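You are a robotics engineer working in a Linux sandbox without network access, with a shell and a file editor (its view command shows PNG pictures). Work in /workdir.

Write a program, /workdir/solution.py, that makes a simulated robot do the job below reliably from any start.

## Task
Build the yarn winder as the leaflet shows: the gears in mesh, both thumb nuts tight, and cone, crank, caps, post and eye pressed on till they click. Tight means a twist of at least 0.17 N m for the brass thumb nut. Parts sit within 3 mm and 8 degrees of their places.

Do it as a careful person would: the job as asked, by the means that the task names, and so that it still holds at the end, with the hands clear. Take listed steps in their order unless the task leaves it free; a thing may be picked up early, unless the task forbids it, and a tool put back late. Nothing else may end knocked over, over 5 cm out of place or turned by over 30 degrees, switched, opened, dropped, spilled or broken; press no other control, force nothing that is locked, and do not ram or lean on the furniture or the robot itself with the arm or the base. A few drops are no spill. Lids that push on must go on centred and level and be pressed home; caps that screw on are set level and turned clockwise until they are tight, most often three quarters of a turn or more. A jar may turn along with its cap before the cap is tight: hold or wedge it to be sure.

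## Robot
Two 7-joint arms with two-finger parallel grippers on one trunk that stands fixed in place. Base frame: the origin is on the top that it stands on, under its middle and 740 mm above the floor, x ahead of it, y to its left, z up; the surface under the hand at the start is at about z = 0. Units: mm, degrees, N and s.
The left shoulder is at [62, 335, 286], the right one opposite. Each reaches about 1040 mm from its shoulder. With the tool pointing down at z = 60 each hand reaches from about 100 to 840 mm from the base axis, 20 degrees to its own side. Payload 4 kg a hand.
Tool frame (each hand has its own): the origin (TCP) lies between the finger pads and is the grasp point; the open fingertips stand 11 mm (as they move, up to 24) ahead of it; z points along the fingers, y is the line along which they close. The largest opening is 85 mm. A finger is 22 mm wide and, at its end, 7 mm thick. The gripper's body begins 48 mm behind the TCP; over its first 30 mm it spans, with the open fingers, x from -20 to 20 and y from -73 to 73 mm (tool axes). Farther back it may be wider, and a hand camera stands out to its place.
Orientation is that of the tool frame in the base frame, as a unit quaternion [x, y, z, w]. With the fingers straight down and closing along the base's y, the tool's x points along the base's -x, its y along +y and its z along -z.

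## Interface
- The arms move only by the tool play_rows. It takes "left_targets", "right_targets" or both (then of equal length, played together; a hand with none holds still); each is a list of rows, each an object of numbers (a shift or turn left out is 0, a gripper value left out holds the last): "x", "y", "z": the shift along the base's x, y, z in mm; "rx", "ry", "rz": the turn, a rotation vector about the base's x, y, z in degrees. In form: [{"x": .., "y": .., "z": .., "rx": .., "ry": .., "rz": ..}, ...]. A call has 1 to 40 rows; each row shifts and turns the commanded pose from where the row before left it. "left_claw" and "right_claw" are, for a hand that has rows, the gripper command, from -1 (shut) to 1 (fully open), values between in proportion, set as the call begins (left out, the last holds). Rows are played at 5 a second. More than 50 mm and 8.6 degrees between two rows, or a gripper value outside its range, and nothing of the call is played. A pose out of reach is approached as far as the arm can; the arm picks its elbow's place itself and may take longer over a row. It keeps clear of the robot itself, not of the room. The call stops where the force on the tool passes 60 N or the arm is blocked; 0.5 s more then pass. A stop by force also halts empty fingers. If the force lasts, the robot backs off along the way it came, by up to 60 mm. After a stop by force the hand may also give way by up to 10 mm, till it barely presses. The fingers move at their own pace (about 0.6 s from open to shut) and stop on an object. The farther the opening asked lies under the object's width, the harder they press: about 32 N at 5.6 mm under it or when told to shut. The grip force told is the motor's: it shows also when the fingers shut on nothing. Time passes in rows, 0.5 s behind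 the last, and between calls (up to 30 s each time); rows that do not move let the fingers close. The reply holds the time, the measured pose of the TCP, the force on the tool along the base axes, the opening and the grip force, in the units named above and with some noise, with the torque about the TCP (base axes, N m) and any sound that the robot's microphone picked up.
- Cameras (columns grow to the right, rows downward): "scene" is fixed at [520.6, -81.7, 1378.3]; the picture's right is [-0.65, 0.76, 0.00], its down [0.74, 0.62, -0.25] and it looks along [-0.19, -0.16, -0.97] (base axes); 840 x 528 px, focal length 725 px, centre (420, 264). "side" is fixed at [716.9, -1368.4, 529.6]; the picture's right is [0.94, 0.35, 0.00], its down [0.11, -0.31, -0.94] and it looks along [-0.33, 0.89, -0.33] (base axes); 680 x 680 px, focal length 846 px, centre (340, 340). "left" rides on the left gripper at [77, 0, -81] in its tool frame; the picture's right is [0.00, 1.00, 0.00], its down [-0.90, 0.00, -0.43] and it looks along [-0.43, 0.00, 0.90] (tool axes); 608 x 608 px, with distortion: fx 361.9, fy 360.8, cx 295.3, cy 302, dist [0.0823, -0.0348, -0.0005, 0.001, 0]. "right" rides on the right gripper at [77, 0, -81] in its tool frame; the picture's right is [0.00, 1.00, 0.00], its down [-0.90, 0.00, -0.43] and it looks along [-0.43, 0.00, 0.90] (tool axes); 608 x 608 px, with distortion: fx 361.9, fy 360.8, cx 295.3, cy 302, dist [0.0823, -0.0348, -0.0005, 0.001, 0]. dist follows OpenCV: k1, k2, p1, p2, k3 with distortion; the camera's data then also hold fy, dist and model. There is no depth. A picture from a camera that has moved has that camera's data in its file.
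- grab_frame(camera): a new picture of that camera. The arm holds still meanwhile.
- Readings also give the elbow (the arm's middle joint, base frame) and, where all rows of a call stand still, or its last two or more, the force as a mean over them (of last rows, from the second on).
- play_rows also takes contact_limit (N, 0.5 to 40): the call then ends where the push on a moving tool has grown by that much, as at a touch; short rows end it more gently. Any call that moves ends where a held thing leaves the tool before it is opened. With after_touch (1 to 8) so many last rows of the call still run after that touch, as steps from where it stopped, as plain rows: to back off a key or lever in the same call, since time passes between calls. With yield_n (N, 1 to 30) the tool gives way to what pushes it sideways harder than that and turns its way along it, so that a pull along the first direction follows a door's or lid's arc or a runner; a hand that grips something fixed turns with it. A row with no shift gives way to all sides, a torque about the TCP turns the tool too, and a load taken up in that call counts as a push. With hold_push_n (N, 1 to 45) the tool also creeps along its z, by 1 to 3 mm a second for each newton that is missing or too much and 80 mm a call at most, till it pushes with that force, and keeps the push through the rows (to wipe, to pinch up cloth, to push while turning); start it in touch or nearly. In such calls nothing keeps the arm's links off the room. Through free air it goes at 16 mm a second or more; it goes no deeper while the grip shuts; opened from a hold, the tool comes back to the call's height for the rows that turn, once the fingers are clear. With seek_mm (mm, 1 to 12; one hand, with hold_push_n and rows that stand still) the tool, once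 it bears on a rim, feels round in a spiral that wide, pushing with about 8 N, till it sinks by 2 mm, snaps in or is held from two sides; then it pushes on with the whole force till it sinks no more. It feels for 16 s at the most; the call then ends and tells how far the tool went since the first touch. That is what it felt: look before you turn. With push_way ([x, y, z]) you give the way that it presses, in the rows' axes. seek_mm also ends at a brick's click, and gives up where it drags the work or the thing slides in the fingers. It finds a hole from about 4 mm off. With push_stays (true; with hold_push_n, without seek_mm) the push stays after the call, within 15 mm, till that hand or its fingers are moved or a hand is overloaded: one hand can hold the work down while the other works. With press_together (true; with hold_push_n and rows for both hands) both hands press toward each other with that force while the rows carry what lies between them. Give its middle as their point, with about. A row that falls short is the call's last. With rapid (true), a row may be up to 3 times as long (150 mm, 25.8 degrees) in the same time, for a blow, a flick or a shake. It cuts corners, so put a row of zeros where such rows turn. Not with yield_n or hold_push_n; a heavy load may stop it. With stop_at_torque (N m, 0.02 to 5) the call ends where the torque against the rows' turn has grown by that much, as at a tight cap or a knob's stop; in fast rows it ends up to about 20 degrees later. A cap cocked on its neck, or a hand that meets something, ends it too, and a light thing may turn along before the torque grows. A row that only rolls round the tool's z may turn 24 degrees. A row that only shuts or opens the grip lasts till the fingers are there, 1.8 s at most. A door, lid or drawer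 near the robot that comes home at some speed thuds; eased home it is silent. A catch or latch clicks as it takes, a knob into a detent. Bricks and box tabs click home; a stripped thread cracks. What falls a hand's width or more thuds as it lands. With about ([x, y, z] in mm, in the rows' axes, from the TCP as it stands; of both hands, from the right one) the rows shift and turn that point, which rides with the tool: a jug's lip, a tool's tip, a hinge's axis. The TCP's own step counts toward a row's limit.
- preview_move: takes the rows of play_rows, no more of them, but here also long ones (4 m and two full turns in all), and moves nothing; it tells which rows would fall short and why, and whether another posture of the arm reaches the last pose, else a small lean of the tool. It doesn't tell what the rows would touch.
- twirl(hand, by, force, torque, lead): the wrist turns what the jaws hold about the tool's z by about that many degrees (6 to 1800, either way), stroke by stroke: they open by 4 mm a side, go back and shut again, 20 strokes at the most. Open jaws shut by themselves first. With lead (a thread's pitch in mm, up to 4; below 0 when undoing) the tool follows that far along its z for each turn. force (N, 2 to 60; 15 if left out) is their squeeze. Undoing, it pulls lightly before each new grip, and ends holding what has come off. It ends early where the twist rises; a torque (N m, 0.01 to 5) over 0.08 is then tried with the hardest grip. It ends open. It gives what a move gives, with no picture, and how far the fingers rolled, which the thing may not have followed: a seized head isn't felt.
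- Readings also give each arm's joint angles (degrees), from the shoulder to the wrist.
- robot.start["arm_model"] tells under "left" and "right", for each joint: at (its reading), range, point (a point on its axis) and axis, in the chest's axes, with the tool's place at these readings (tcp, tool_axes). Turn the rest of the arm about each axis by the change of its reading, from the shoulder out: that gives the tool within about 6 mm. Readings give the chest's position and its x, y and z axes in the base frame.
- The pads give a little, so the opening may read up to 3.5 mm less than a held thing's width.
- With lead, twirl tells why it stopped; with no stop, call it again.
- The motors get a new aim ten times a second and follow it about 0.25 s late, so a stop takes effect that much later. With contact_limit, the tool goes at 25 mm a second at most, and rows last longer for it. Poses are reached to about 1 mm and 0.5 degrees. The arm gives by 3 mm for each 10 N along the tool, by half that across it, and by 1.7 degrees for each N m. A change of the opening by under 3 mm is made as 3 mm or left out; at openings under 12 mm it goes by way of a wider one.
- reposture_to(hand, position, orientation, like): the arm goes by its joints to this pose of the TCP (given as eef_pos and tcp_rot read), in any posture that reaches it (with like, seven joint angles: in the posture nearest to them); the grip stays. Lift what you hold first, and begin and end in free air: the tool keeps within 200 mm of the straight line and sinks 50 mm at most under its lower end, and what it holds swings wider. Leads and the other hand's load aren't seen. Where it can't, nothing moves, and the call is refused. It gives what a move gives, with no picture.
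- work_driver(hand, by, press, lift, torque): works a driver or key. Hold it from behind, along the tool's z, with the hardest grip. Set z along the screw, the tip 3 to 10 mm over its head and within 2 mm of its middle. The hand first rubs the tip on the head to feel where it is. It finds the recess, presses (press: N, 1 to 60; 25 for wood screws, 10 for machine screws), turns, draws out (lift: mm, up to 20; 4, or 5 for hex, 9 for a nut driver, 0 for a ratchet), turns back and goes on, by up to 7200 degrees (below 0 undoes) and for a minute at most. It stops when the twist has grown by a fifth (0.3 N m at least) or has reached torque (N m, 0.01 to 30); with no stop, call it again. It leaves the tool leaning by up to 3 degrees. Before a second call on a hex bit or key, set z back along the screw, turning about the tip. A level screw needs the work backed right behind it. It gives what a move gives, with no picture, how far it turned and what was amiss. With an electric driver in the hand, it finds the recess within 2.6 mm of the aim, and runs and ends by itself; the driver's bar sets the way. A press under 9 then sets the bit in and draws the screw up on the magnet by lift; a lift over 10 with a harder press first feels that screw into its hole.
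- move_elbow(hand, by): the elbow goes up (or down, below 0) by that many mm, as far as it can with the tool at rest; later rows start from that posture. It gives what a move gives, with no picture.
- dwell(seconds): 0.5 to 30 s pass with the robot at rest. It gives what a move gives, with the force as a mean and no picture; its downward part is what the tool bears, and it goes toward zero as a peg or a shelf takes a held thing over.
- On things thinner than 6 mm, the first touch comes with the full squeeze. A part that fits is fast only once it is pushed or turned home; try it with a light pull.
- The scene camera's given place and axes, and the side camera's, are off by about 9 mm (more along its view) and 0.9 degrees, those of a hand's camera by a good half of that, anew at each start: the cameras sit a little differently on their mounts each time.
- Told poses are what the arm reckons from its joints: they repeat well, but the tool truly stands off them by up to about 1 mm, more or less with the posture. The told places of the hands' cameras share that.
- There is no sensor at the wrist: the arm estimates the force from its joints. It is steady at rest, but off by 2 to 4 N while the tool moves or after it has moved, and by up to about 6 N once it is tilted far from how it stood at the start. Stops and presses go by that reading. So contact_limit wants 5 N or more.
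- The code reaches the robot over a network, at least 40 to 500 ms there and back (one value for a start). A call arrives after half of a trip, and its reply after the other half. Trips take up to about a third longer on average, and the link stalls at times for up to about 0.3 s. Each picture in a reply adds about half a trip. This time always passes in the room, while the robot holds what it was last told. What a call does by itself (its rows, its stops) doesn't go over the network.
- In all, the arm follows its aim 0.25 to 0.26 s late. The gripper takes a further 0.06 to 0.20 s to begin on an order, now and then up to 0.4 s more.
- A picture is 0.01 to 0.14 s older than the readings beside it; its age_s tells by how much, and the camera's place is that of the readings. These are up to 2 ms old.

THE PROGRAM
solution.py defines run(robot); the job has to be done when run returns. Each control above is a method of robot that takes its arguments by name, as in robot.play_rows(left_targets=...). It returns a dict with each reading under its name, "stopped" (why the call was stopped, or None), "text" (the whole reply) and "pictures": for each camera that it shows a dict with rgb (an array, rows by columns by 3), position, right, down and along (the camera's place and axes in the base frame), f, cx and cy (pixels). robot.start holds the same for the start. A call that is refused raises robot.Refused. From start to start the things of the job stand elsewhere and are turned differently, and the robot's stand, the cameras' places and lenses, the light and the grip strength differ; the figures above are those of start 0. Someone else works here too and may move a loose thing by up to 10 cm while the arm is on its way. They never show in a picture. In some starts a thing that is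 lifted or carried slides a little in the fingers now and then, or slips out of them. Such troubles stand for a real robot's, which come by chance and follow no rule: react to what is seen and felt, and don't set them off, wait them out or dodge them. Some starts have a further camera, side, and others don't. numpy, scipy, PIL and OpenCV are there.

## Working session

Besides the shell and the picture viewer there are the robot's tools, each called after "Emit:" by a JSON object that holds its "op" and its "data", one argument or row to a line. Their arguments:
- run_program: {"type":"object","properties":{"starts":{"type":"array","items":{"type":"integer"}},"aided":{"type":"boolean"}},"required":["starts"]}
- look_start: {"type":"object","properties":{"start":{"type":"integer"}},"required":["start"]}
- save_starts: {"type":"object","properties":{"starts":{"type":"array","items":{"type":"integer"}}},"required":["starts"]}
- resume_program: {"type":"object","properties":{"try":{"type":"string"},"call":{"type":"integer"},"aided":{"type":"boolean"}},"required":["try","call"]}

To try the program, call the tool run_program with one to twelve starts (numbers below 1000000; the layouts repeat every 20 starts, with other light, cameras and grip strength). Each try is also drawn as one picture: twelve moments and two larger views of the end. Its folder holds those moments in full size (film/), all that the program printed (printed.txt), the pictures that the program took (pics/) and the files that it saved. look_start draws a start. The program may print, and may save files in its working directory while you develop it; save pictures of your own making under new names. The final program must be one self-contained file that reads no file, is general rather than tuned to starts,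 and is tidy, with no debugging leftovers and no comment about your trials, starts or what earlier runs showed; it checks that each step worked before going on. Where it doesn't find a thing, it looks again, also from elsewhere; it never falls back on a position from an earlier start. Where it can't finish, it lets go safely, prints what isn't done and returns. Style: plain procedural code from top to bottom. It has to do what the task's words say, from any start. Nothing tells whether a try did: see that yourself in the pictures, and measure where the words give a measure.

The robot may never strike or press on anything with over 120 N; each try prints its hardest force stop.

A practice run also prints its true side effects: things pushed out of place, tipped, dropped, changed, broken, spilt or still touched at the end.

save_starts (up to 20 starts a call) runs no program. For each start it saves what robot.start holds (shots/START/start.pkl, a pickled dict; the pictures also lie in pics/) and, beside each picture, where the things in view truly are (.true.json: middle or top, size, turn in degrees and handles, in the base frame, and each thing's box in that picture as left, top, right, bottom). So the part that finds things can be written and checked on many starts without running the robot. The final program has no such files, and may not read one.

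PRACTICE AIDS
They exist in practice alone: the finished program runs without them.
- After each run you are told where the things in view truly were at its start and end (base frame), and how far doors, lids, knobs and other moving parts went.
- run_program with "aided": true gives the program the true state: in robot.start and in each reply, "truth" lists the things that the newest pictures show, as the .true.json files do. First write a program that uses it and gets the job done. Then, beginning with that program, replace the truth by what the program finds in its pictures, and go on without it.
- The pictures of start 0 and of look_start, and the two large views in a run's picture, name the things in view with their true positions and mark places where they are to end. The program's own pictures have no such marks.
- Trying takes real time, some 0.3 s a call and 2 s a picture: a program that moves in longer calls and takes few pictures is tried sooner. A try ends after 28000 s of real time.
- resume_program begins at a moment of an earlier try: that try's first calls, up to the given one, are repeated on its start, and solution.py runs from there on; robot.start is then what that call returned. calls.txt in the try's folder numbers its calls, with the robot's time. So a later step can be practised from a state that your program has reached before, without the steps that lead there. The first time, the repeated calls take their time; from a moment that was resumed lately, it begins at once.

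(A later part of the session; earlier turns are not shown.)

```bash
cd /workdir && cat src/d_arms.py src/e_motion.py
```

```text
# ---------------------------------------------------------------- the arms and their room

def tool(hand):
    turn = Rotation.from_quat(world.now[hand + "_tcp_rot"]).as_rotvec(degrees=True)
    return pose(world.now[hand + "_eef_pos"], turn)


def joints(hand):
    return np.array(world.now[hand + "_joint angles"], float)


def opening(hand):
    return world.now[hand + "_gripper_width"]


def other_hand(hand):
    return HANDS[1 - HANDS.index(hand)]


def read_arm(start, hand):
    model, chest = start["arm_model"][hand], np.array(start["chest position"])
    arm = Record(at=np.array(model["at"]), limits=np.array(model["range"]), points=np.array(model["point"]) + chest,
                 axes=unit(np.array(model["axis"])), tcp=np.array(model["tcp"]) + chest,
                 tool_axes=np.array(model["tool_axes"]).T)
    points, axes, tools = forward(arm, np.zeros((1, 7)))
    arm.signs = np.sign(np.where(np.arange(7) % 2, axes[0, :, 1], axes[0, :, 2]))
    arm.stretched = tools[0, :3, :3]
    arm.lengths = np.diff(points[0, [1, 3, 5, 7], 2])
    arm.shoulder = np.r_[points[0, 0, :2], points[0, 1, 2]]
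    return arm


def forward(arm, Q):
    """For rows of joint angles: the joints' points and the TCP, the joints' axes, and the tool poses."""
    R, shift = np.tile(np.eye(3), (len(Q), 1, 1)), np.zeros((len(Q), 3))
    angles = np.radians(Q - arm.at)[:, :, None, None]
    points, axes = [], []
    for i in range(7):
        points.append(R @ arm.points[i] + shift)
        axes.append(R @ arm.axes[i])
        K = np.cross(np.eye(3), arm.axes[i])
        R = R @ (np.eye(3) + np.sin(angles[:, i]) * K + (1 - np.cos(angles[:, i])) * (K @ K))
        shift = points[-1] - R @ arm.points[i]
    points.append(R @ arm.tcp + shift)
    tools = np.tile(np.eye(4), (len(Q), 1, 1))
    tools[:, :3, :3], tools[:, :3, 3] = R @ arm.tool_axes, points[-1]
    return np.stack(points, axis=1), np.stack(axes, axis=1), tools


def converge(arm, Q, T):
    """Corrects joint angles till they give pose T; also tells which of them do."""
    for _ in range(5):
        points, axes, tools = forward(arm, Q)
        turn = Rotation.from_matrix(T[:3, :3] @ tools[:, :3, :3].transpose(0, 2, 1)).as_rotvec()
        miss = np.c_[T[:3, 3] - points[:, 7], 300 * turn]
        J = np.concatenate([np.cross(axes, points[:, 7:] - points[:, :7]), 300 * axes], axis=2)
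        Q = Q + np.degrees(J @ np.linalg.solve(J.transpose(0, 2, 1) @ J + 100 * np.eye(6), miss[..., None]))[..., 0]
    return wrap(Q), norm(miss, axis=1) < 2


def ball_joint(R, flipped):
    angles = np.degrees(np.c_[np.arctan2(R[:, 1, 2], R[:, 0, 2]), np.arccos(np.clip(R[:, 2, 2], -1, 1)),
                              np.arctan2(R[:, 2, 1], -R[:, 2, 0])])
    return angles * (1, -1, 1) + (180, 0, 180) if flipped else angles


def joint_room(arm, Q):
    return np.minimum(Q - arm.limits[:, 0], arm.limits[:, 1] - Q)


def strain(arm, Q):
    """How awkward postures are: near a joint's limit, stretched out, or twisted."""
    room = joint_room(arm, Q)
    twists = np.maximum(40 - room[:, ::2], 0).sum(axis=1) + 0.15 * np.abs(Q[:, [2, 4]]).sum(axis=1)
    return twists + 2 * np.maximum(15 - room[:, 1::2], 0).sum(axis=1) + np.maximum(35 - Q[:, 3], 0)


def postures(hand, T):
    """The postures with the elbow up that give tool pose T, the easiest first."""
    arm = world.arms[hand]
    upper, lower, wrist = arm.lengths
    span = T[:3, 3] - T[:3, 2] * wrist - arm.shoulder
    length = norm(span)
    if not 230 < length < upper + lower - 8:
        return np.zeros((0, 7))
    ahead = span / length
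    up = unit(np.array([0, 0, 1]) - ahead * ahead[2])
    along = (upper ** 2 - lower ** 2 + length ** 2) / (2 * length)
    swing = np.radians([1, -20, 20, -40, 40])[:, None]
    elbow = along * ahead + np.sqrt(upper ** 2 - along ** 2) * (np.cos(swing) * up + np.sin(swing) * np.cross(ahead, up))
    hinge = unit(np.cross(elbow, span - elbow))
    first, second = (np.stack([np.cross(hinge, z), hinge, z], axis=2) for z in (unit(elbow), unit(span - elbow)))
    bend = np.degrees(np.arccos(np.sum(first[:, :, 2] * second[:, :, 2], axis=1)))
    last = second.transpose(0, 2, 1) @ T[:3, :3] @ arm.stretched.T
    Q = np.vstack([np.c_[ball_joint(first, i), bend, ball_joint(last, j)] for i in (0, 1) for j in (0, 1)])
    Q, exact = converge(arm, Q * arm.signs, T)
    Q = Q[exact & (joint_room(arm, Q).min(axis=1) > 3)]
    return Q[np.argsort(strain(arm, Q))]


def fingertip(width):
    """How far the fingertips stand ahead of the TCP at an opening."""
    return np.sqrt(57.5 ** 2 - (max(width, 11) / 2 - 5.5) ** 2) - 33


def box(x, y, z, rounding=0.0):
    """A box between bounds, with its edges along z rounded: middle, half sizes and rounding."""
    bounds = np.array([x, y, z], float)
    return np.r_[bounds.mean(axis=1), np.abs(bounds[:, 1] - bounds[:, 0]) / 2, rounding]


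def finger_boxes(width):
    tip = fingertip(width)
    layers = ((11, 7.5, tip - 9, tip), (11, 13, tip - 38, tip - 7), (14, 22, tip - 38, tip - 23), (14, 33, -58, tip - 34))
    return [box((-x, x), (side * width / 2, side * (width / 2 + thick)), (low, high))
            for side in (-1, 1) for x, thick, low, high in layers]


def hand_boxes(width):
    links = 62 + width * 11 / 85
    return np.array(finger_boxes(width) + [
        box((-20, 20), (-links, links), (-90, -48)), box((-38, 38), (-45, 45), (-100, -70), 36),
        box((-40, 40), (-40, 40), (-240, -95), 40), box((-52, 52), (-52, 52), (-360, -230), 52),
        box((-56, -30), (-19, 19), (-128, -79)), box((63, 100), (-19, 19), (-122, -78)),
        box((35, 70), (-10, 10), (-130, -100)), box((0, 82), (-46, 46), (-175, -128), 20)])


def part_boxes(kind):
    corners = SHAPES[kind].corners
    low, high = corners.min(axis=0), corners.max(axis=0)
    round_part = norm(corners[:, :2], axis=1).max() < 1.1 * high[0]
    return np.array([box(*zip(low, high), high[0] * round_part)])


def lowest(boxes, T, normal):
    """The least extent of boxes at pose T along a direction."""
    n = normal @ T[:3, :3]
    half = boxes[:, 3:6] - boxes[:, 6:] * (1, 1, 0)
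    return np.min(boxes[:, :3] @ n - half @ np.abs(n) - boxes[:, 6] * norm(n[:2])) + normal @ T[:3, 3]


def clearance(boxes, T, cloud):
    """The distance, up to 30, from boxes at pose T to a cloud of points and to the wall."""
    local = (cloud - T[:3, 3]) @ T[:3, :3]
    low, high = (boxes[:, :3] - boxes[:, 3:6]).min(axis=0), (boxes[:, :3] + boxes[:, 3:6]).max(axis=0)
    local = local[np.all((local > low - 30) & (local < high + 30), axis=1)]
    outside = np.maximum(np.abs(local[:, None] - boxes[:, :3]) - boxes[:, 3:6] + boxes[:, 6:] * (1, 1, 0), 0)
    distance = np.hypot(np.maximum(np.hypot(outside[..., 0], outside[..., 1]) - boxes[:, 6], 0), outside[..., 2])
    return min(distance.min(initial=30), lowest(boxes, T, world.wall[:3]) + world.wall[3])


def above_table(boxes, T):
    return lowest(boxes, T, np.array([0, 0, 1.0]))


def obstacles(*ignored):
    return np.vstack([apply(thing.T, SHAPES[thing.kind].cloud) for thing in all_but(*ignored) if not thing.hand])


def add_thing(kind, T):
    world.things.append(Record(kind=kind, T=T, hand=None))
    return world.things[-1]


def note_room():
    """Keeps what stands tall, for the arms' links to stay off."""
    cloud = obstacles()
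    world.tall, world.postures = cloud[cloud[:, 2] > 85][::3], {}


def links(hand, q):
    """Points along the arm from the shoulder to the fingers."""
    points = forward(world.arms[hand], q[None])[0][0, [1, 3, 5, 7]]
    return np.vstack([np.linspace(a, b, 6) for a, b in zip(points, points[1:])])


def off_wall(points):
    return np.min(points @ world.wall[:3]) + world.wall[3]


def link_room(hand, q):
    """How much more room than they need the arm's links have, from the wall and from what stands tall."""
    points = links(hand, q)[3:13]
    return min(off_wall(points) - 70, cdist(points, world.tall).min() - 58)


def easiest_posture(hand, T):
    """The easiest posture for pose T; None if there is none or it has no room."""
    key = (hand, (T * (50, 50, 50, 0.5)).round().astype(int).tobytes())
    if key not in world.postures:
        world.postures[key] = next((q for q in postures(hand, T)[:1] if link_room(hand, q) > 0), None)
    return world.postures[key]


# ---------------------------------------------------------------- moving

HEIGHTS = (110, 150, 200, 250, 310, 380)
PARKING = ((430, 340, 0), (300, 430, 0), (210, 560, -15))


def listen(reply):
    world.click_heard |= any(sound in reply["text"].partition("heard:")[2] for sound in ("snap", "click"))


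def command(control, **arguments):
    """Calls a control of the robot and keeps its readings. Returns why it stopped early, or None."""
    world.now = getattr(world.robot, control)(**arguments)
    world.calls += 1  #D
    listen(world.now)
    for h in HANDS if len(world.things) > 4 and not control == "preview_move" else []:  #D
        if link_room(h, joints(h)) < 5 and world.calls % 1 == 0 and vars(world).get("lr") != round(link_room(h, joints(h))): world.lr = round(link_room(h, joints(h))); log("LINKS", h, world.lr, joints(h))  #D
    if world.now["stopped"] and "as much as was asked" not in world.now["stopped"] and "amount asked" not in world.now["stopped"] and "bears again" not in world.now["stopped"]: log("   stopped:", control, world.now["stopped"])  #D
    if "sound" in world.now["text"] or "heard" in world.now["text"]: log("   SOUND", said())  #D
    for thing in world.things:
        if thing.hand:
            thing.T = tool(thing.hand) @ thing.in_hand
            if opening(thing.hand) < 0.6 * thing.width:
                lose(thing)
                world.odds_of_a_fall = 0.9
                raise Setback(f"the {thing.kind} slipped out of the fingers")
    return world.now["stopped"]


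def lose(part):
    """Takes a part off the map and notes where to begin the search for it."""
    world.things, world.last_seen = all_but(part), part.T[:3, 3]


def held_by(hand):
    return next((thing for thing in world.things if thing.hand == hand), None)


def as_rows(steps):
    return [dict(zip(("x", "y", "z", "rx", "ry", "rz"), map(float, step))) for step in steps]


def play(hand, steps, width=None, **options):
    """Plays steps of the tool, with the jaws told to go to a width. Returns why it stopped early, or None."""
    if width is not None:
        options[hand + "_claw"] = float(np.clip(width / 42.5 - 1, -1, 1))
    for i in range(0, len(steps), 40):
        stopped = command("play_rows", **{hand + "_targets": as_rows(steps[i:i + 40])}, **options)
        if stopped:
            return stopped
    return None


def still(count):
    return [np.zeros(6)] * count


def steps_along(start, poses):
    """The fewest allowed steps through a dense list of poses."""
    steps, reached, previous = [], start, start
    for T in poses:
        step = step_between(reached, T)
        if norm(step[:3]) > 45 or norm(step[3:]) > 8.3:
            steps.append(step_between(reached, previous))
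            reached = previous
        previous = T
    return steps + [step_between(reached, previous)]


def go_straight(hand, goal, width=None, pace=30, **options):
    start = tool(hand)
    poses = [start] + line(start, goal, pace, 8)
    return play(hand, [step_between(a, b) for a, b in zip(poses, poses[1:])], width, **options)


def set_jaws(hand, width):
    play(hand, still(1), width)


def room_at(hand, T, cloud, width):
    """How much room the hand and its load have at pose T."""
    boxes, load = hand_boxes(width), held_by(hand)
    room = min(clearance(boxes, T, cloud), above_table(boxes, T) + 3)
    if load:
        boxes, at = part_boxes(load.kind), T @ load.in_hand
        room = min(room, clearance(boxes, at, cloud), above_table(boxes, at) + 3)
    return room


def joint_path(hand, q1, q2):
    count = int(np.abs(q2 - q1).sum() / 2) + 2
    Q = np.linspace(q1, q2, count)
    return Q, list(forward(world.arms[hand], Q)[2])


def over(hand, T, height, style):
    """A pose at a height over T. From style 1 on the fingers point down; styles 2 and 3 draw the hand in."""
    outward = (T[:3, 3] - world.arms[hand].shoulder) * (1, 1, 0)
    shift = unit(outward) * (np.clip(norm(outward), 320, 520 if style < 3 else 330) - norm(outward)) * (style > 1)
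    turn = unit(np.cross(T[:3, 2], (0, 0, -1))) * (180 - lean(T)) * (style > 0)
    return stepped(T, np.r_[shift[:2], max(height - T[2, 3], 0), turn])


def posture_from(hand, q, T):
    """The posture that grows out of q on a short way to pose T, or None where that meets a joint's end."""
    arm, Q = world.arms[hand], q[None]
    for between in line(forward(arm, Q)[2][0], T, 120, 30):
        Q, exact = converge(arm, Q, between)
    return Q[0] if exact[0] and joint_room(arm, Q).min() > -4 and abs(Q[0, 6] - q[6]) < 180 else None


def is_free(hand, poses, cloud, width):
    """Whether a path keeps its distance from all things; near its ends it may be as close as they are."""
    ends = [(T, room_at(hand, T, cloud, width)) for T in (poses[0], poses[-1])]
    for T in poses[2::2]:
        needed = min([18] + [room - 2 + 0.1 * norm(T[:2, 3] - end[:2, 3]) for end, room in ends])
        if room_at(hand, T, cloud, width) < needed:
            return False
    return True


def headroom(T, width):
    """How close the hand comes to what stands tall on its way straight up from pose T."""
    return min(clearance(hand_boxes(width), raised(T, height), world.tall) for height in (60, 120, 190, 260))


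def in_the_open(hand, T, cloud, width):
    """Pose T, or where something overhangs it, a pose beside it from which the way up is free."""
    if headroom(T, width) < 24:
        for distance, way in itertools.product((30, 70, 130, 200), range(0, 360, 45)):
            aside = pose(apply(spin(way), (distance, 0, distance / 4))) @ T
            if (headroom(aside, width) >= 24 and room_at(hand, aside, cloud, width) >= 12 and len(postures(hand, aside))
                    and is_free(hand, [T] + line(T, aside, 10), cloud, width)):
                return aside
    return T


def arms_apart(hand, q):
    return cdist(links(hand, q)[2:], links(other_hand(hand), joints(other_hand(hand)))).min()


def routes(hand, goal, cloud, width):
    """Yields ways to the goal as lists of legs: out, up, across with the joints turning evenly, down and in."""
    start, arm, tried = tool(hand), world.arms[hand], []
    step = step_between(start, goal)
    if norm(step[:3]) < 200 and norm(step[3:]) < 50:
        yield [line(start, goal, 10, 2)]
    outside = [in_the_open(hand, T, cloud, width) for T in (start, goal)]
    low, high = sorted(min(T[2, 3], 400) for T in outside)
    heights = [high] + sorted((z for z in HEIGHTS if z > low and abs(z - high) > 15), key=lambda z: (z < high, abs(z - high)))
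    for styles, height in itertools.product(((0, 0), (1, 1), (2, 2), (3, 2), (2, 3)), heights):
        ends = np.array([over(hand, T, height, style) for T, style in zip(outside, styles)])
        if any(np.abs(ends - earlier).max() < 0.05 for earlier in tried):
            continue
        tried.append(ends)
        first, last = posture_from(hand, joints(hand), ends[0]), postures(hand, ends[1])
        if first is None or not len(last):
            continue
        for q in last[np.argsort(strain(arm, last) + 0.3 * np.abs(last - first).sum(axis=1))][:2]:
            Q, across = joint_path(hand, first, q)
            final = posture_from(hand, q, goal)
            if final is None:
                continue
            gap = min(130, arms_apart(hand, joints(hand)) - 10, arms_apart(hand, final) - 10)
            room = min(0, link_room(hand, joints(hand)) - 5)
            if all(link_room(hand, between) > room and arms_apart(hand, between) > gap for between in Q[::10]):
                across = [raised(T, max(height - T[2, 3], 0)) for T in across[1:-1]] + [ends[1]]
                yield [line(start, outside[0], 10, 2), line(outside[0], ends[0], 10, 2), across,
                       line(ends[1], outside[1], 10, 2), line(outside[1], goal, 10, 2)]


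def is_in_reach(hand, steps):
    """Asks the robot whether it can follow the steps."""
    poses = list(itertools.accumulate(steps, stepped, initial=tool(hand)))
    poses = [poses[i] for i in np.unique(np.linspace(0, len(steps), 41).round().astype(int))]
    rows = as_rows([step_between(a, b) for a, b in zip(poses, poses[1:])])
    text = world.robot.preview_move(**{hand + "_targets": rows})["text"]
    world.calls += 1  #D
    if "short" in text: log("   preview:", text[:300])  #D
    return "short" not in text


def is_at(hand, goal):
    step = step_between(tool(hand), goal)
    return norm(step[:3]) < 5 and norm(step[3:]) < 3


def play_route(hand, steps, width):
    """Plays a way through the air. An elbow that may stray to the wall is watched and brought up again."""
    count = 40 if off_wall(world.arms[hand].shoulder) > 480 else 3
    for i in range(0, len(steps), count):
        stopped = play(hand, steps[i:i + count], width)
        upright = postures(hand, tool(hand))[:1]
        if len(upright) and off_wall(links(hand, joints(hand))[5]) < min(140, off_wall(links(hand, upright[0])[5]) - 15):
            before = joints(hand), off_wall(links(hand, joints(hand))[5])  #D
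            command("move_elbow", hand=hand, by=100)
            log("   elbow", hand, before[0].round(), round(before[1]), "to", joints(hand).round(), round(off_wall(links(hand, joints(hand))[5])))  #D
        if stopped:
            return


def follow_route(hand, goal, width):
    cloud, widest, tries = obstacles(), max(opening(hand), width or 0), 0
    for legs in routes(hand, goal, cloud, widest):
        if not is_free(hand, [tool(hand)] + [T for leg in legs for T in leg], cloud, widest):
            continue
        steps, start = [], tool(hand)
        for leg in legs:
            if norm(step_between(start, leg[-1])) > 0.01 or len(leg) > 1:
                steps += steps_along(start, leg) + still(1)
            start = leg[-1]
        if not steps:
            return True
        if is_in_reach(hand, steps):
            play_route(hand, steps, width)
            return is_at(hand, goal)
        tries += 1
        if tries == 8:
            break
    return False


def change_posture(hand):
    """Takes the arm back into its easiest posture, high up and well off the wall."""
    foot, high = world.arms[hand].shoulder * (1, 1, 0), over(hand, tool(hand), 380, 1)
    for turn in (0, 20, -20, 40, -40, 60, -60, 80, -80):
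        home = pose(foot) @ spin(heading(high[:3, 3] - foot) + turn) @ pointing((420, 0, 380), 180)
        q = easiest_posture(hand, home)
        if q is None or off_wall(home[:3, 3]) < 320 or arms_apart(hand, q) < 200:
            continue
        if any(follow_route(hand, T, None) for T in (home, pose(home[:3, 3] - high[:3, 3]) @ high)):
            log("   reposture", hand, joints(hand).round(), q.round())  #D
            try:
                return not command("reposture_to", hand=hand, position=home[:3, 3].tolist(), like=q.tolist(),
                                   orientation=Rotation.from_matrix(home[:3, :3]).as_quat().tolist())
            except world.robot.Refused as e:
                log("   refused", e)  #D
                return False
    return False


def travel(hand, goal, width=None):
    """Takes the tool to a pose in free air. Tells whether it got there."""
    q = easiest_posture(hand, goal)
    if q is None:
        return False
    world.last_hand = hand
    make_way(other_hand(hand), np.vstack([links(hand, between) for between in np.linspace(joints(hand), q, 5)]))
    return follow_route(hand, goal, width) or (change_posture(hand) and follow_route(hand, goal, width))


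def make_way(hand, points):
    """Parks an idle arm if it is near the points that the other arm is about to pass."""
    def distance(q):
        return cdist(links(hand, q)[2:], points).min()

    now = distance(joints(hand))
    if now > 250:
        return
    shoulder, cloud, choices = world.arms[hand].shoulder, obstacles(), []
    for azimuth, (radius, height, tilt) in itertools.product(range(-60, 141, 20), PARKING):
        T = pose(shoulder * (1, 1, 0)) @ spin(azimuth * np.sign(shoulder[1])) @ pointing((radius, 0, height), 180, tilt)
        q = easiest_posture(hand, T)
        if q is not None and distance(q) > now + 20 and room_at(hand, T, cloud, 85) >= 25:
            choices.append((min(distance(q), 330) + 0.1 * (radius - abs(azimuth - 80)), T))
    for _, T in sorted(choices, key=lambda choice: -choice[0])[:8]:
        if follow_route(hand, T, None):
            return
```

```bash
cd /workdir && cat src/f_find.py src/g_plan.py
```

```text
# ---------------------------------------------------------------- finding the base and the room

def purple(view):
    return (view.lab[..., 1] - view.lab[..., 2] > 30) & (view.clear > 0)


def spot_base(view):
    """Lays the base's outline over the purple that a view shows. Returns how well it is filled, and its pose."""
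    ground = np.stack(np.meshgrid(np.arange(-100, 900, 4), np.arange(-800, 800, 4), [12]), axis=-1)[:, :, 0]
    pixels = project(view, ground)
    cover = sample(np.float32(purple(view)), pixels) * in_sight(view, pixels)
    patch = np.stack(np.meshgrid(np.arange(-136, 137, 4), np.arange(-136, 137, 4), [0]), axis=-1)[:, :, 0]
    best = (0, 0, (0, 0))
    for yaw in range(-180, 0, 3):
        outside = np.max(np.abs(apply(spin(-yaw), patch)[..., :2]) - (110, 40), axis=-1)
        kernel = (outside <= 0) * 1.0 - (np.abs(outside - 14) < 6)
        fill = cv2.filter2D(np.float32(cover), -1, np.float32(kernel / np.sum(outside <= 0)))
        best = max(best, (fill.max(), yaw, np.unravel_index(fill.argmax(), fill.shape)))
    return best[0], pose(ground[best[2]] * (1, 1, 0)) @ spin(best[1])


def find_base():
    """The rough pose of the base. Where the arms hide it, they draw back and all cameras look."""
    best = spot_base(world.first_views["scene"])
    for radius, yaw in ((330, 180), (330, 90), (330, 270), (480, 180)):
        if best[0] > 0.75:
            break
        for hand in HANDS:
            foot = world.arms[hand].shoulder * (1, 1, 0)
            follow_route(hand, pose(foot) @ spin(heading(tool(hand)[:3, 3] - foot)) @ pointing((radius, 0, 380), yaw), None)
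        best = max([best] + [spot_base(photograph(name)) for name in ("scene", *HANDS)], key=lambda found: found[0])
    log("base spotted", best[0], fmt(best[1]))  #D
    if best[0] < 0.45:
        raise Setback("the base was not found")
    return best[1]


def lay_out_room():
    """Places the wall, and for now the leaflet, by the base."""
    world.room = world.base.T
    world.wall = np.r_[-world.room[:3, 1], world.room[:3, 1] @ world.room[:3, 3] + 340]
    world.leaflet.T = world.room @ pose((0, 160, 0))
    note_room()


def view_from(hand, T):
    """A stand-in for the view that a hand's camera would have at tool pose T."""
    first = world.first_views[hand]
    return Record(**{**vars(first), "told": T @ inv(first.tool) @ first.told})


def look_down(target, height, worth, hands=HANDS):
    """Takes a picture of a place, from the viewpoint at a height over it that is worth most. None if there is no way."""
    cloud, options = obstacles(), []
    for hand, yaw, tilt in itertools.product(hands, range(0, 360, 30), (20, 0, -25, -45)):
        T = pointing((0, 0, target[2] + height), yaw, tilt)
        T = pose(target - on_level(view_from(hand, T), [(304, 225)], target[2])[0]) @ T
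        cost = effort(hand, [T, raised(T, 50)], 85, cloud, 25) + 30 * (hand != world.last_hand)
        if cost < np.inf:
            options.append((worth(view_from(hand, T)) * np.exp(-cost / 250), hand, T))
    for _, hand, T in sorted(options, key=lambda option: -option[0])[:4]:
        if travel(hand, T, 85):
            return photograph(hand)
    return None


def fit_base(views, spread):
    """Fits the base and the camera's mount together, first by colour and then by edges. Returns the score."""
    for view in views:
        view.outline = cv2.GaussianBlur(np.float32(purple(view)) * 60, (0, 0), 1)[..., None]
    start = world.base.T
    spread = (spread, spread, 0.1, 0, 0, spread / 4)
    T = fit_thing(world.base, views, spread, reaches=(30, 20, 12, 8, 4), calibrate=True, layer="outline")[0]
    world.base.T, score = fit_thing(world.base, views, spread, T, reaches=(4, 3, 2, 1.5, 1.5), calibrate=True)
    log("fit base", views[0].name, len(views), step_between(start, world.base.T), world.mounts[views[0].name], "%.2f" % score)  #D
    return score


def novelty(view, earlier_views):
    return min([norm(step_between(view.told, earlier.told)[3:]) for earlier in earlier_views] + [110])


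def calibrate(hand, base_known):
    """Finds how a hand's camera sits on its mount, from views of the base taken from different sides."""
    views = []

    def worth(view):
        corners = in_sight(view, project(view, apply(world.base.T, SHAPES["base"].hulls[0])), 25)
        return (0.05 + corners.mean()) * novelty(view, views)

    for count in range(6):
        view = look_down(world.base.T[:3, 3], 135, worth, [hand])
        if view is None:
            break
        fill, T = spot_base(view)
        log("calib view", hand, fmt(view.tool), "fill %.2f" % fill, step_between(world.base.T, T))  #D
        if fill > 0.75 and norm(T[:3, 3] - world.base.T[:3, 3]) > 35:
            views, base_known = [], False
        if fill > 0.75 and not base_known:
            world.base.T = T
        views.append(view)
        if len(views) >= 3:
            world.mounts.pop(hand, None)
            if fit_base(views, 0.3 if base_known else 10) > 0.4:
                for v in views: keep("calib", v, None, 304, 1)  #D
                return views
    raise Setback(f"the {hand} camera could not be checked on the base")


def find_leaflet(views):
    """Tries the leaflet's outline and panels at all likely places, and fits the best."""
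    scores, start = 0, world.room @ pose((0, 165, 0))
    shifts = np.array(list(itertools.product(range(-72, 73, 4), range(-32, 33, 4), [0])))
    for view in views:
        points = visible_edges(view, [Record(kind="leaflet", T=start)], [])[0][::4]
        light = view.lab[..., 0]
        lines = np.minimum(np.hypot(cv2.Sobel(light, -1, 1, 0), cv2.Sobel(light, -1, 0, 1)), 25) * view.clear
        lines = cv2.GaussianBlur(lines, (0, 0), 1.5) - cv2.GaussianBlur(lines, (0, 0), 6)
        if len(points):
            pixels = [project(view, apply(start @ spin(yaw) @ inv(start), points) + shifts[:, None] @ start[:3, :3].T)
                      for yaw in range(-4, 5)]
            scores = scores + np.array([np.sum(sample(lines, p) * in_sight(view, p), axis=1) for p in pixels])
    yaw, shift = np.unravel_index(np.argmax(scores), np.shape(scores))
    start = start @ pose(shifts[shift], (0, 0, yaw - 4))
    world.leaflet.T, score = fit_thing(world.leaflet, views, (4, 4, 0.1, 0, 0, 1), start, reaches=(4, 2, 1.5))
    log("leaflet", fmt(inv(world.room) @ start), fmt(inv(world.room) @ world.leaflet.T), "%.2f" % score)  #D
    note_room()


def set_up(robot):
    """Gets to know the arms, the cameras and the room. Returns the pictures taken on the way."""
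    vars(world).update(robot=robot, now=robot.start, mounts={}, things=[], barred=[], click_heard=False, last_hand=None,
                       last_seen=None, setbacks=0, winder_lost=False, odds_of_a_fall=0.6, wall=np.array([-1, 0, 0, 2000]), built={})
    world.calls, world.shots = 0, []  #D
    world.arms = {hand: read_arm(robot.start, hand) for hand in HANDS}
    world.first_views = {name: make_view(name, robot.start["pictures"][name]) for name in ("scene", *HANDS)}
    add_thing("pole", np.eye(4))
    for hand in HANDS:
        add_thing("foot", pose(world.arms[hand].shoulder * (1, 1, 0)))
    note_room()
    world.base = world.built["base"] = add_thing("base", find_base())
    world.leaflet = add_thing("leaflet", np.eye(4))
    lay_out_room()
    first, second = sorted(HANDS, key=lambda hand: abs(norm(world.arms[hand].shoulder - world.base.T[:3, 3]) - 520))
    views = calibrate(first, False)
    lay_out_room()
    views += calibrate(second, True)
    find_leaflet(views)
    return views
# ---------------------------------------------------------------- choosing hands and grasps

def hold(z, width, depth, yaws=None, x=0.0):
    """A place to grip a part: how wide it is there, how far the fingertips pass it, and the yaws unless it is round."""
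    return Record(point=np.array([x, 0, z]), width=width, depth=depth, yaws=yaws, endwise=False)


def endwise(length, depth, x=0.0):
    """A grip on top and bottom of a part that lies on its side."""
    return Record(point=np.array([x, 0, length / 2]), width=length, depth=depth, yaws=(90, -90), endwise=True)


SQUARELY = (0, 90, 180, 270)
HOLDS = {
    "bush": [hold(15, 12.6, 7)],
    "pinion": [hold(44, 20, 9)],
    "double gear": [hold(29, 20, 6)],
    "drive gear": [hold(44, 20, 9)],
    "spacer": [hold(22, 16, 8)],
    "bridge": [hold(5, 32, 8, (0, 180))],
    "nut": [hold(9, 25, 6)],
    "platter": [hold(19, 23.8, 6)],
    "cone": [hold(50, 33.5, 8), hold(59, 32, 8)],
    "green cap": [hold(7, 27.9, 5)],
    "crank": [hold(7, 27, 5.5, (0, 180), x=-3)],
    "grip": [hold(13, 19.8, 7)],
    "end cap": [hold(6, 16, 4)],
    "post": [hold(79, 13.8, 9, SQUARELY)],
    "eye": [hold(8, 15.8, 6, (90, 270)), hold(22.2, 18.9, 6, (0, 180))],
}
HOLDS_FOR_MOVING = {
    "bush": [hold(21, 12.6, 7), hold(1.2, 19.6, 4), endwise(26.8, 6)],
    "pinion": [hold(27, 20, 7)],
    "double gear": [hold(5, 52, 5)],
    "drive gear": [hold(16, 58, 5)],
    "spacer": [hold(10, 16, 7), endwise(32, 6)],
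    "bridge": [hold(5, 32, 8, (0, 180), x) for x in (-68, 68)],
    "nut": [hold(5.5, 25, 4), endwise(14, 6)],
    "platter": [hold(5, 55.8, 5)],
    "cone": [endwise(77.7, 8)],
    "green cap": [endwise(14, 6)],
    "crank": [hold(31, 7.7, 7, x=CRANK_PIN), endwise(13, 6, x=5)],
    "grip": [hold(18, 19.8, 7), endwise(24, 6)],
    "end cap": [hold(8.5, 16, 4), endwise(12.8, 6)],
    "post": [hold(45, 13.8, 6, SQUARELY)],
    "eye": [endwise(31.6, 5)],
}
GAP = 14


def grasps(kind, holds, T, tilts):
    """Ways to grip a part that rests at T: records with the hold and the tool's pose in the part's frame."""
    result, own = [], apply(T, SHAPES[kind].cloud)
    for rank, place in enumerate(holds):
        level = heading(T[2, :2])
        yaws = place.yaws or (range(0, 360, 15) if abs(T[2, 2]) > 0.97 else (level, level + 180))
        shut, *parted = [hand_boxes(place.width + gap) for gap in (0, 4, GAP)]
        for yaw, tilt in itertools.product(yaws, tilts):
            aim = pointing(place.point, yaw, tilt)
            if place.endwise:
                aim, tilt = pose(place.point) @ spin(level + tilt) @ pose(turn=(yaw, 0, 0)), 90
            if abs((T @ aim)[2, 1]) > 0.2 or lean(T @ aim) < 117:
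                continue
            side = np.sign((T @ aim)[2, 0]) * (lean(T @ aim) < 170)
            for shift, depth in ((0, place.depth), (0, 0.75 * place.depth), (5, 5), (6.5, 4), (7, 3)):
                G = aim @ pose((side * shift, 0, depth - fingertip(place.width)))
                if above_table(shut, T @ G) > 1.3 and min(clearance(boxes, T @ G, own) for boxes in parted) > 0.8:
                    result.append(Record(hold=place, G=G, tilt=tilt, cost=30 * rank + 3 * abs(place.depth - depth)))
                    break
    return result


def stand_off(kind, grasp):
    """How far back from a grasp the fingers are clear of the part, and the camera sees it well."""
    return max(55, 20 + fingertip(grasp.hold.width) - apply(inv(grasp.G), SHAPES[kind].corners)[:, 2].min())


def effort(hand, poses, width, cloud, least_room=3.0):
    """What it costs to have the hand at these poses; infinite where it has no room or can't reach."""
    if any(hand == barred and norm(step_between(poses[0], T)) < 12 for barred, T in world.barred):
        return np.inf
    boxes = hand_boxes(width)
    room = min(clearance(boxes, T, cloud) for T in poses)
    if room < least_room or min(above_table(boxes, T) for T in poses) < 1:
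        return np.inf
    Q = []
    for T in (poses[0], poses[-1]):
        Q.append(easiest_posture(hand, T))
        if Q[-1] is None:
            return np.inf
    crowding = max(430 - norm(poses[0][:2, 3] - world.arms[other_hand(hand)].shoulder[:2]), 0)
    crowding += max(260 - off_wall(world.arms[hand].shoulder), 0)
    tightness = 4 * max(14 - room, 0) + 3 * max(24 - headroom(poses[-1], width), 0)
    return strain(world.arms[hand], np.array(Q)).max() + tightness + 0.7 * crowding


def effort_on_table(hand, kind, T, grasp, cloud):
    """The cost of taking up, or setting down, a part at T."""
    poses = [backed(T @ grasp.G, stand_off(kind, grasp) * share) for share in (0, 0.3, 0.6, 1)]
    return grasp.cost + effort(hand, poses, grasp.hold.width + GAP, cloud)


def seat_of(step):
    below = world.built[step.on].T if step.on in world.built else seat_of(step_for(step.on))
    return below @ step.place


def best_seat(hand, step, G, width, cloud):
    """Of the turns of the part that are alike in its seat, the easiest for this grasp: its cost and the turn."""
    seat = seat_of(step)
    turns = np.arange(0, 360, step.alike)
    if step.alike < 90:
        across = heading(world.base.T[:3, 0]) - heading((seat @ G)[:3, 1]) + 90
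        turns = across + turns + (0 if step.fit != "thread" else step.sweep / 2)
    if step.fit == "thread":
        turns = turns[[0, len(turns) // 2]]
    best = (np.inf, 0)
    for turn in turns:
        T = seat @ spin(turn) @ G
        cost = effort(hand, [raised(T, height) for height in (0, 20, 40, 70)], width + 8, cloud, 1.5)
        if step.sweep and cost < np.inf:
            swept = T @ spin(step.sweep)
            cost = max(cost, effort(hand, [swept], width + 8, cloud, 1.5))
            if cost < np.inf and abs(easiest_posture(hand, swept)[6] - easiest_posture(hand, T)[6]) > 150:
                continue
        best = min(best, (cost, turn))
    return best


def direct_plan(step, part, T, seat_costs):
    """The easiest way to take the part from T straight to its seat: cost, hand and grasp."""
    best = (np.inf, None, None)
    if lean(T) > 10:
        return best
    cloud = obstacles(part)
    for hand, grasp in itertools.product(HANDS, grasps(part.kind, HOLDS[part.kind], T, [0])):
        key = (hand, grasp.cost, round(heading(grasp.G[:3, 1])) % 360 * (step.alike >= 90))
        if key not in seat_costs:
            seat_costs[key] = best_seat(hand, step, grasp.G, grasp.hold.width, cloud)[0]
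        cost = seat_costs[key] + 25 * (hand != world.last_hand)
        if cost < best[0]:
            cost += effort_on_table(hand, part.kind, T, grasp, cloud)
            best = (cost, hand, grasp) if cost < best[0] else best
    return best


def free_spots(part, hand):
    """Empty places on the mat, those first that are roomy and handy."""
    grid = np.array([(x, y, 0) for x in range(-350, 351, 25) for y in range(-260, 111, 25) if not -185 < y < -115])
    spots = apply(world.room, grid)
    cloud = obstacles(part)[::3]
    room = np.array([norm(cloud[:, :2] - spot[:2], axis=1).min() for spot in spots])
    room -= norm(SHAPES[part.kind].corners[:, :2], axis=1).max()
    reach = np.array([np.abs(norm(spots[:, :2] - world.arms[h].shoulder[:2], axis=1) - 470) for h in HANDS])
    cost = (np.maximum(reach[HANDS.index(hand)] - 90, 0) + 0.4 * np.maximum(reach - 150, 0).sum(axis=0)
            + 3 * np.maximum(70 - room, 0) + 0.15 * norm(grid, axis=1) + 40 * (grid[:, 1] < -150))
    chosen = []
    for i in np.argsort(cost):
        if room[i] > 22 and len(chosen) < 14 and all(norm(spots[i] - spot) > 55 for spot in chosen):
            chosen.append(spots[i])
    return chosen


def release(kind, T, G, width):
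    """The pose in which to let a part go for it to come to rest at T, or None.

    Where the hand would lie too flat or touch the table, the part is tipped a little or held a little higher.
    """
    shape, slant = SHAPES[kind], 180 - lean(T @ G)
    foot = norm(shape.corners[shape.corners[:, 2] < 1, :2] - shape.centroid[:2], axis=1).min()
    safe_tip = 0.6 * heading((shape.centroid[2], foot)) * (lean(T) < 1)
    for tip in np.linspace(0, min(safe_tip, slant), 4):
        tipped = stepped(T, np.r_[0, 0, 0, tip * unit(np.cross((T @ G)[:3, 2], (0, 0, -1)))])
        tipped = raised(tipped, -apply(tipped, shape.corners)[:, 2].min())
        drop = max(1.3 - above_table(hand_boxes(width), tipped @ G), 0)
        if slant - tip < 55 and drop < 1:
            break
    return raised(tipped, drop) if slant - tip < 63 and drop < 8 and abs((T @ G)[2, 1]) < 0.25 else None


def places_to_set_down(part, hand, grasp, attitude):
    """Yields poses where this hand can set the part down in an attitude, the easiest turns at each spot first."""
    cloud, let_go_at = obstacles(part), release(part.kind, attitude, grasp.G, grasp.hold.width)
    for spot in [] if let_go_at is None else free_spots(part, hand):
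        places = [pose(spot) @ spin(yaw) for yaw in range(0, 360, 20)]
        costs = [effort_on_table(hand, part.kind, place @ let_go_at, grasp, cloud) for place in places]
        yield from (places[i] @ attitude for i in np.argsort(costs)[:2] if costs[i] < np.inf)


def attitude_of(T):
    return pose((0, 0, T[2, 3])) @ pose(-T[:3, 3]) @ T


def ways_to_take(kind, T, cloud, to_stand=False):
    """The grasps on a part at T that have room and are in reach, the easiest of each sort, as hand and grasp.

    With to_stand, only those that can set it down upright.
    """
    ways = []
    for grasp in grasps(kind, HOLDS[kind] + HOLDS_FOR_MOVING[kind], T, range(-180, 180, 15)):
        last = release(kind, np.eye(4), grasp.G, grasp.hold.width) if to_stand else T
        if last is not None:
            slants = 180 - np.array([lean(T @ grasp.G), lean(last @ grasp.G)])
            extra = 0.02 * slants @ slants + to_stand * (10 * last[2, 3] + 2 * lean(last))
            ways += [(effort_on_table(hand, kind, T, grasp, cloud) + extra, hand, grasp) for hand in HANDS]
    sorts = {}
    for cost, hand, grasp in sorted(ways, key=lambda way: way[0]):
        if cost < np.inf:
            sorts.setdefault((hand, grasp.tilt, grasp.hold.endwise), (hand, grasp))
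    return list(sorts.values())


def detour_plan(part):
    """A way to set a part down better: hand, grasp and pose.

    It is stood up where it can be built in from, or else laid where it can be stood up from.
    """
    cloud, seat_costs, second_best = obstacles(part), {}, None
    for hand, grasp in ways_to_take(part.kind, part.T, cloud, True)[:8]:
        for T in itertools.islice(places_to_set_down(part, hand, grasp, np.eye(4)), 16):
            if direct_plan(step_for(part.kind), part, T, seat_costs)[0] < np.inf:
                return hand, grasp, T
            second_best = second_best or (hand, grasp, T)
    for hand, grasp in [] if second_best else ways_to_take(part.kind, part.T, cloud)[:12]:
        side = grasp.G[:3, 2] * (-1, -1, 0) + 1e-3 * grasp.G[:3, 0]
        attitude = lying(part.kind, heading(side)) if lean(part.T) > 150 else attitude_of(part.T)
        for T in itertools.islice(places_to_set_down(part, hand, grasp, attitude), 8):
            if ways_to_take(part.kind, T, cloud, True):
                return hand, grasp, T
            if norm(T[:3, 3] - part.T[:3, 3]) > 50:
                second_best = second_best or (hand, grasp, T)
    return second_best


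def parts_in_the_way(part):
    """The loose parts near one that has no room for a grasp, those first whose going alone would help."""
    near = [other for other in all_but(part, *world.built.values())
            if other.kind in HOLDS and norm(other.T[:2, 3] - part.T[:2, 3]) < 200]
    near.sort(key=lambda other: norm(other.T[:2, 3] - part.T[:2, 3]))
    if not ways_to_take(part.kind, part.T, obstacles(part, *near)):
        return []
    return sorted(near, key=lambda other: not ways_to_take(part.kind, part.T, obstacles(part, other)))
```

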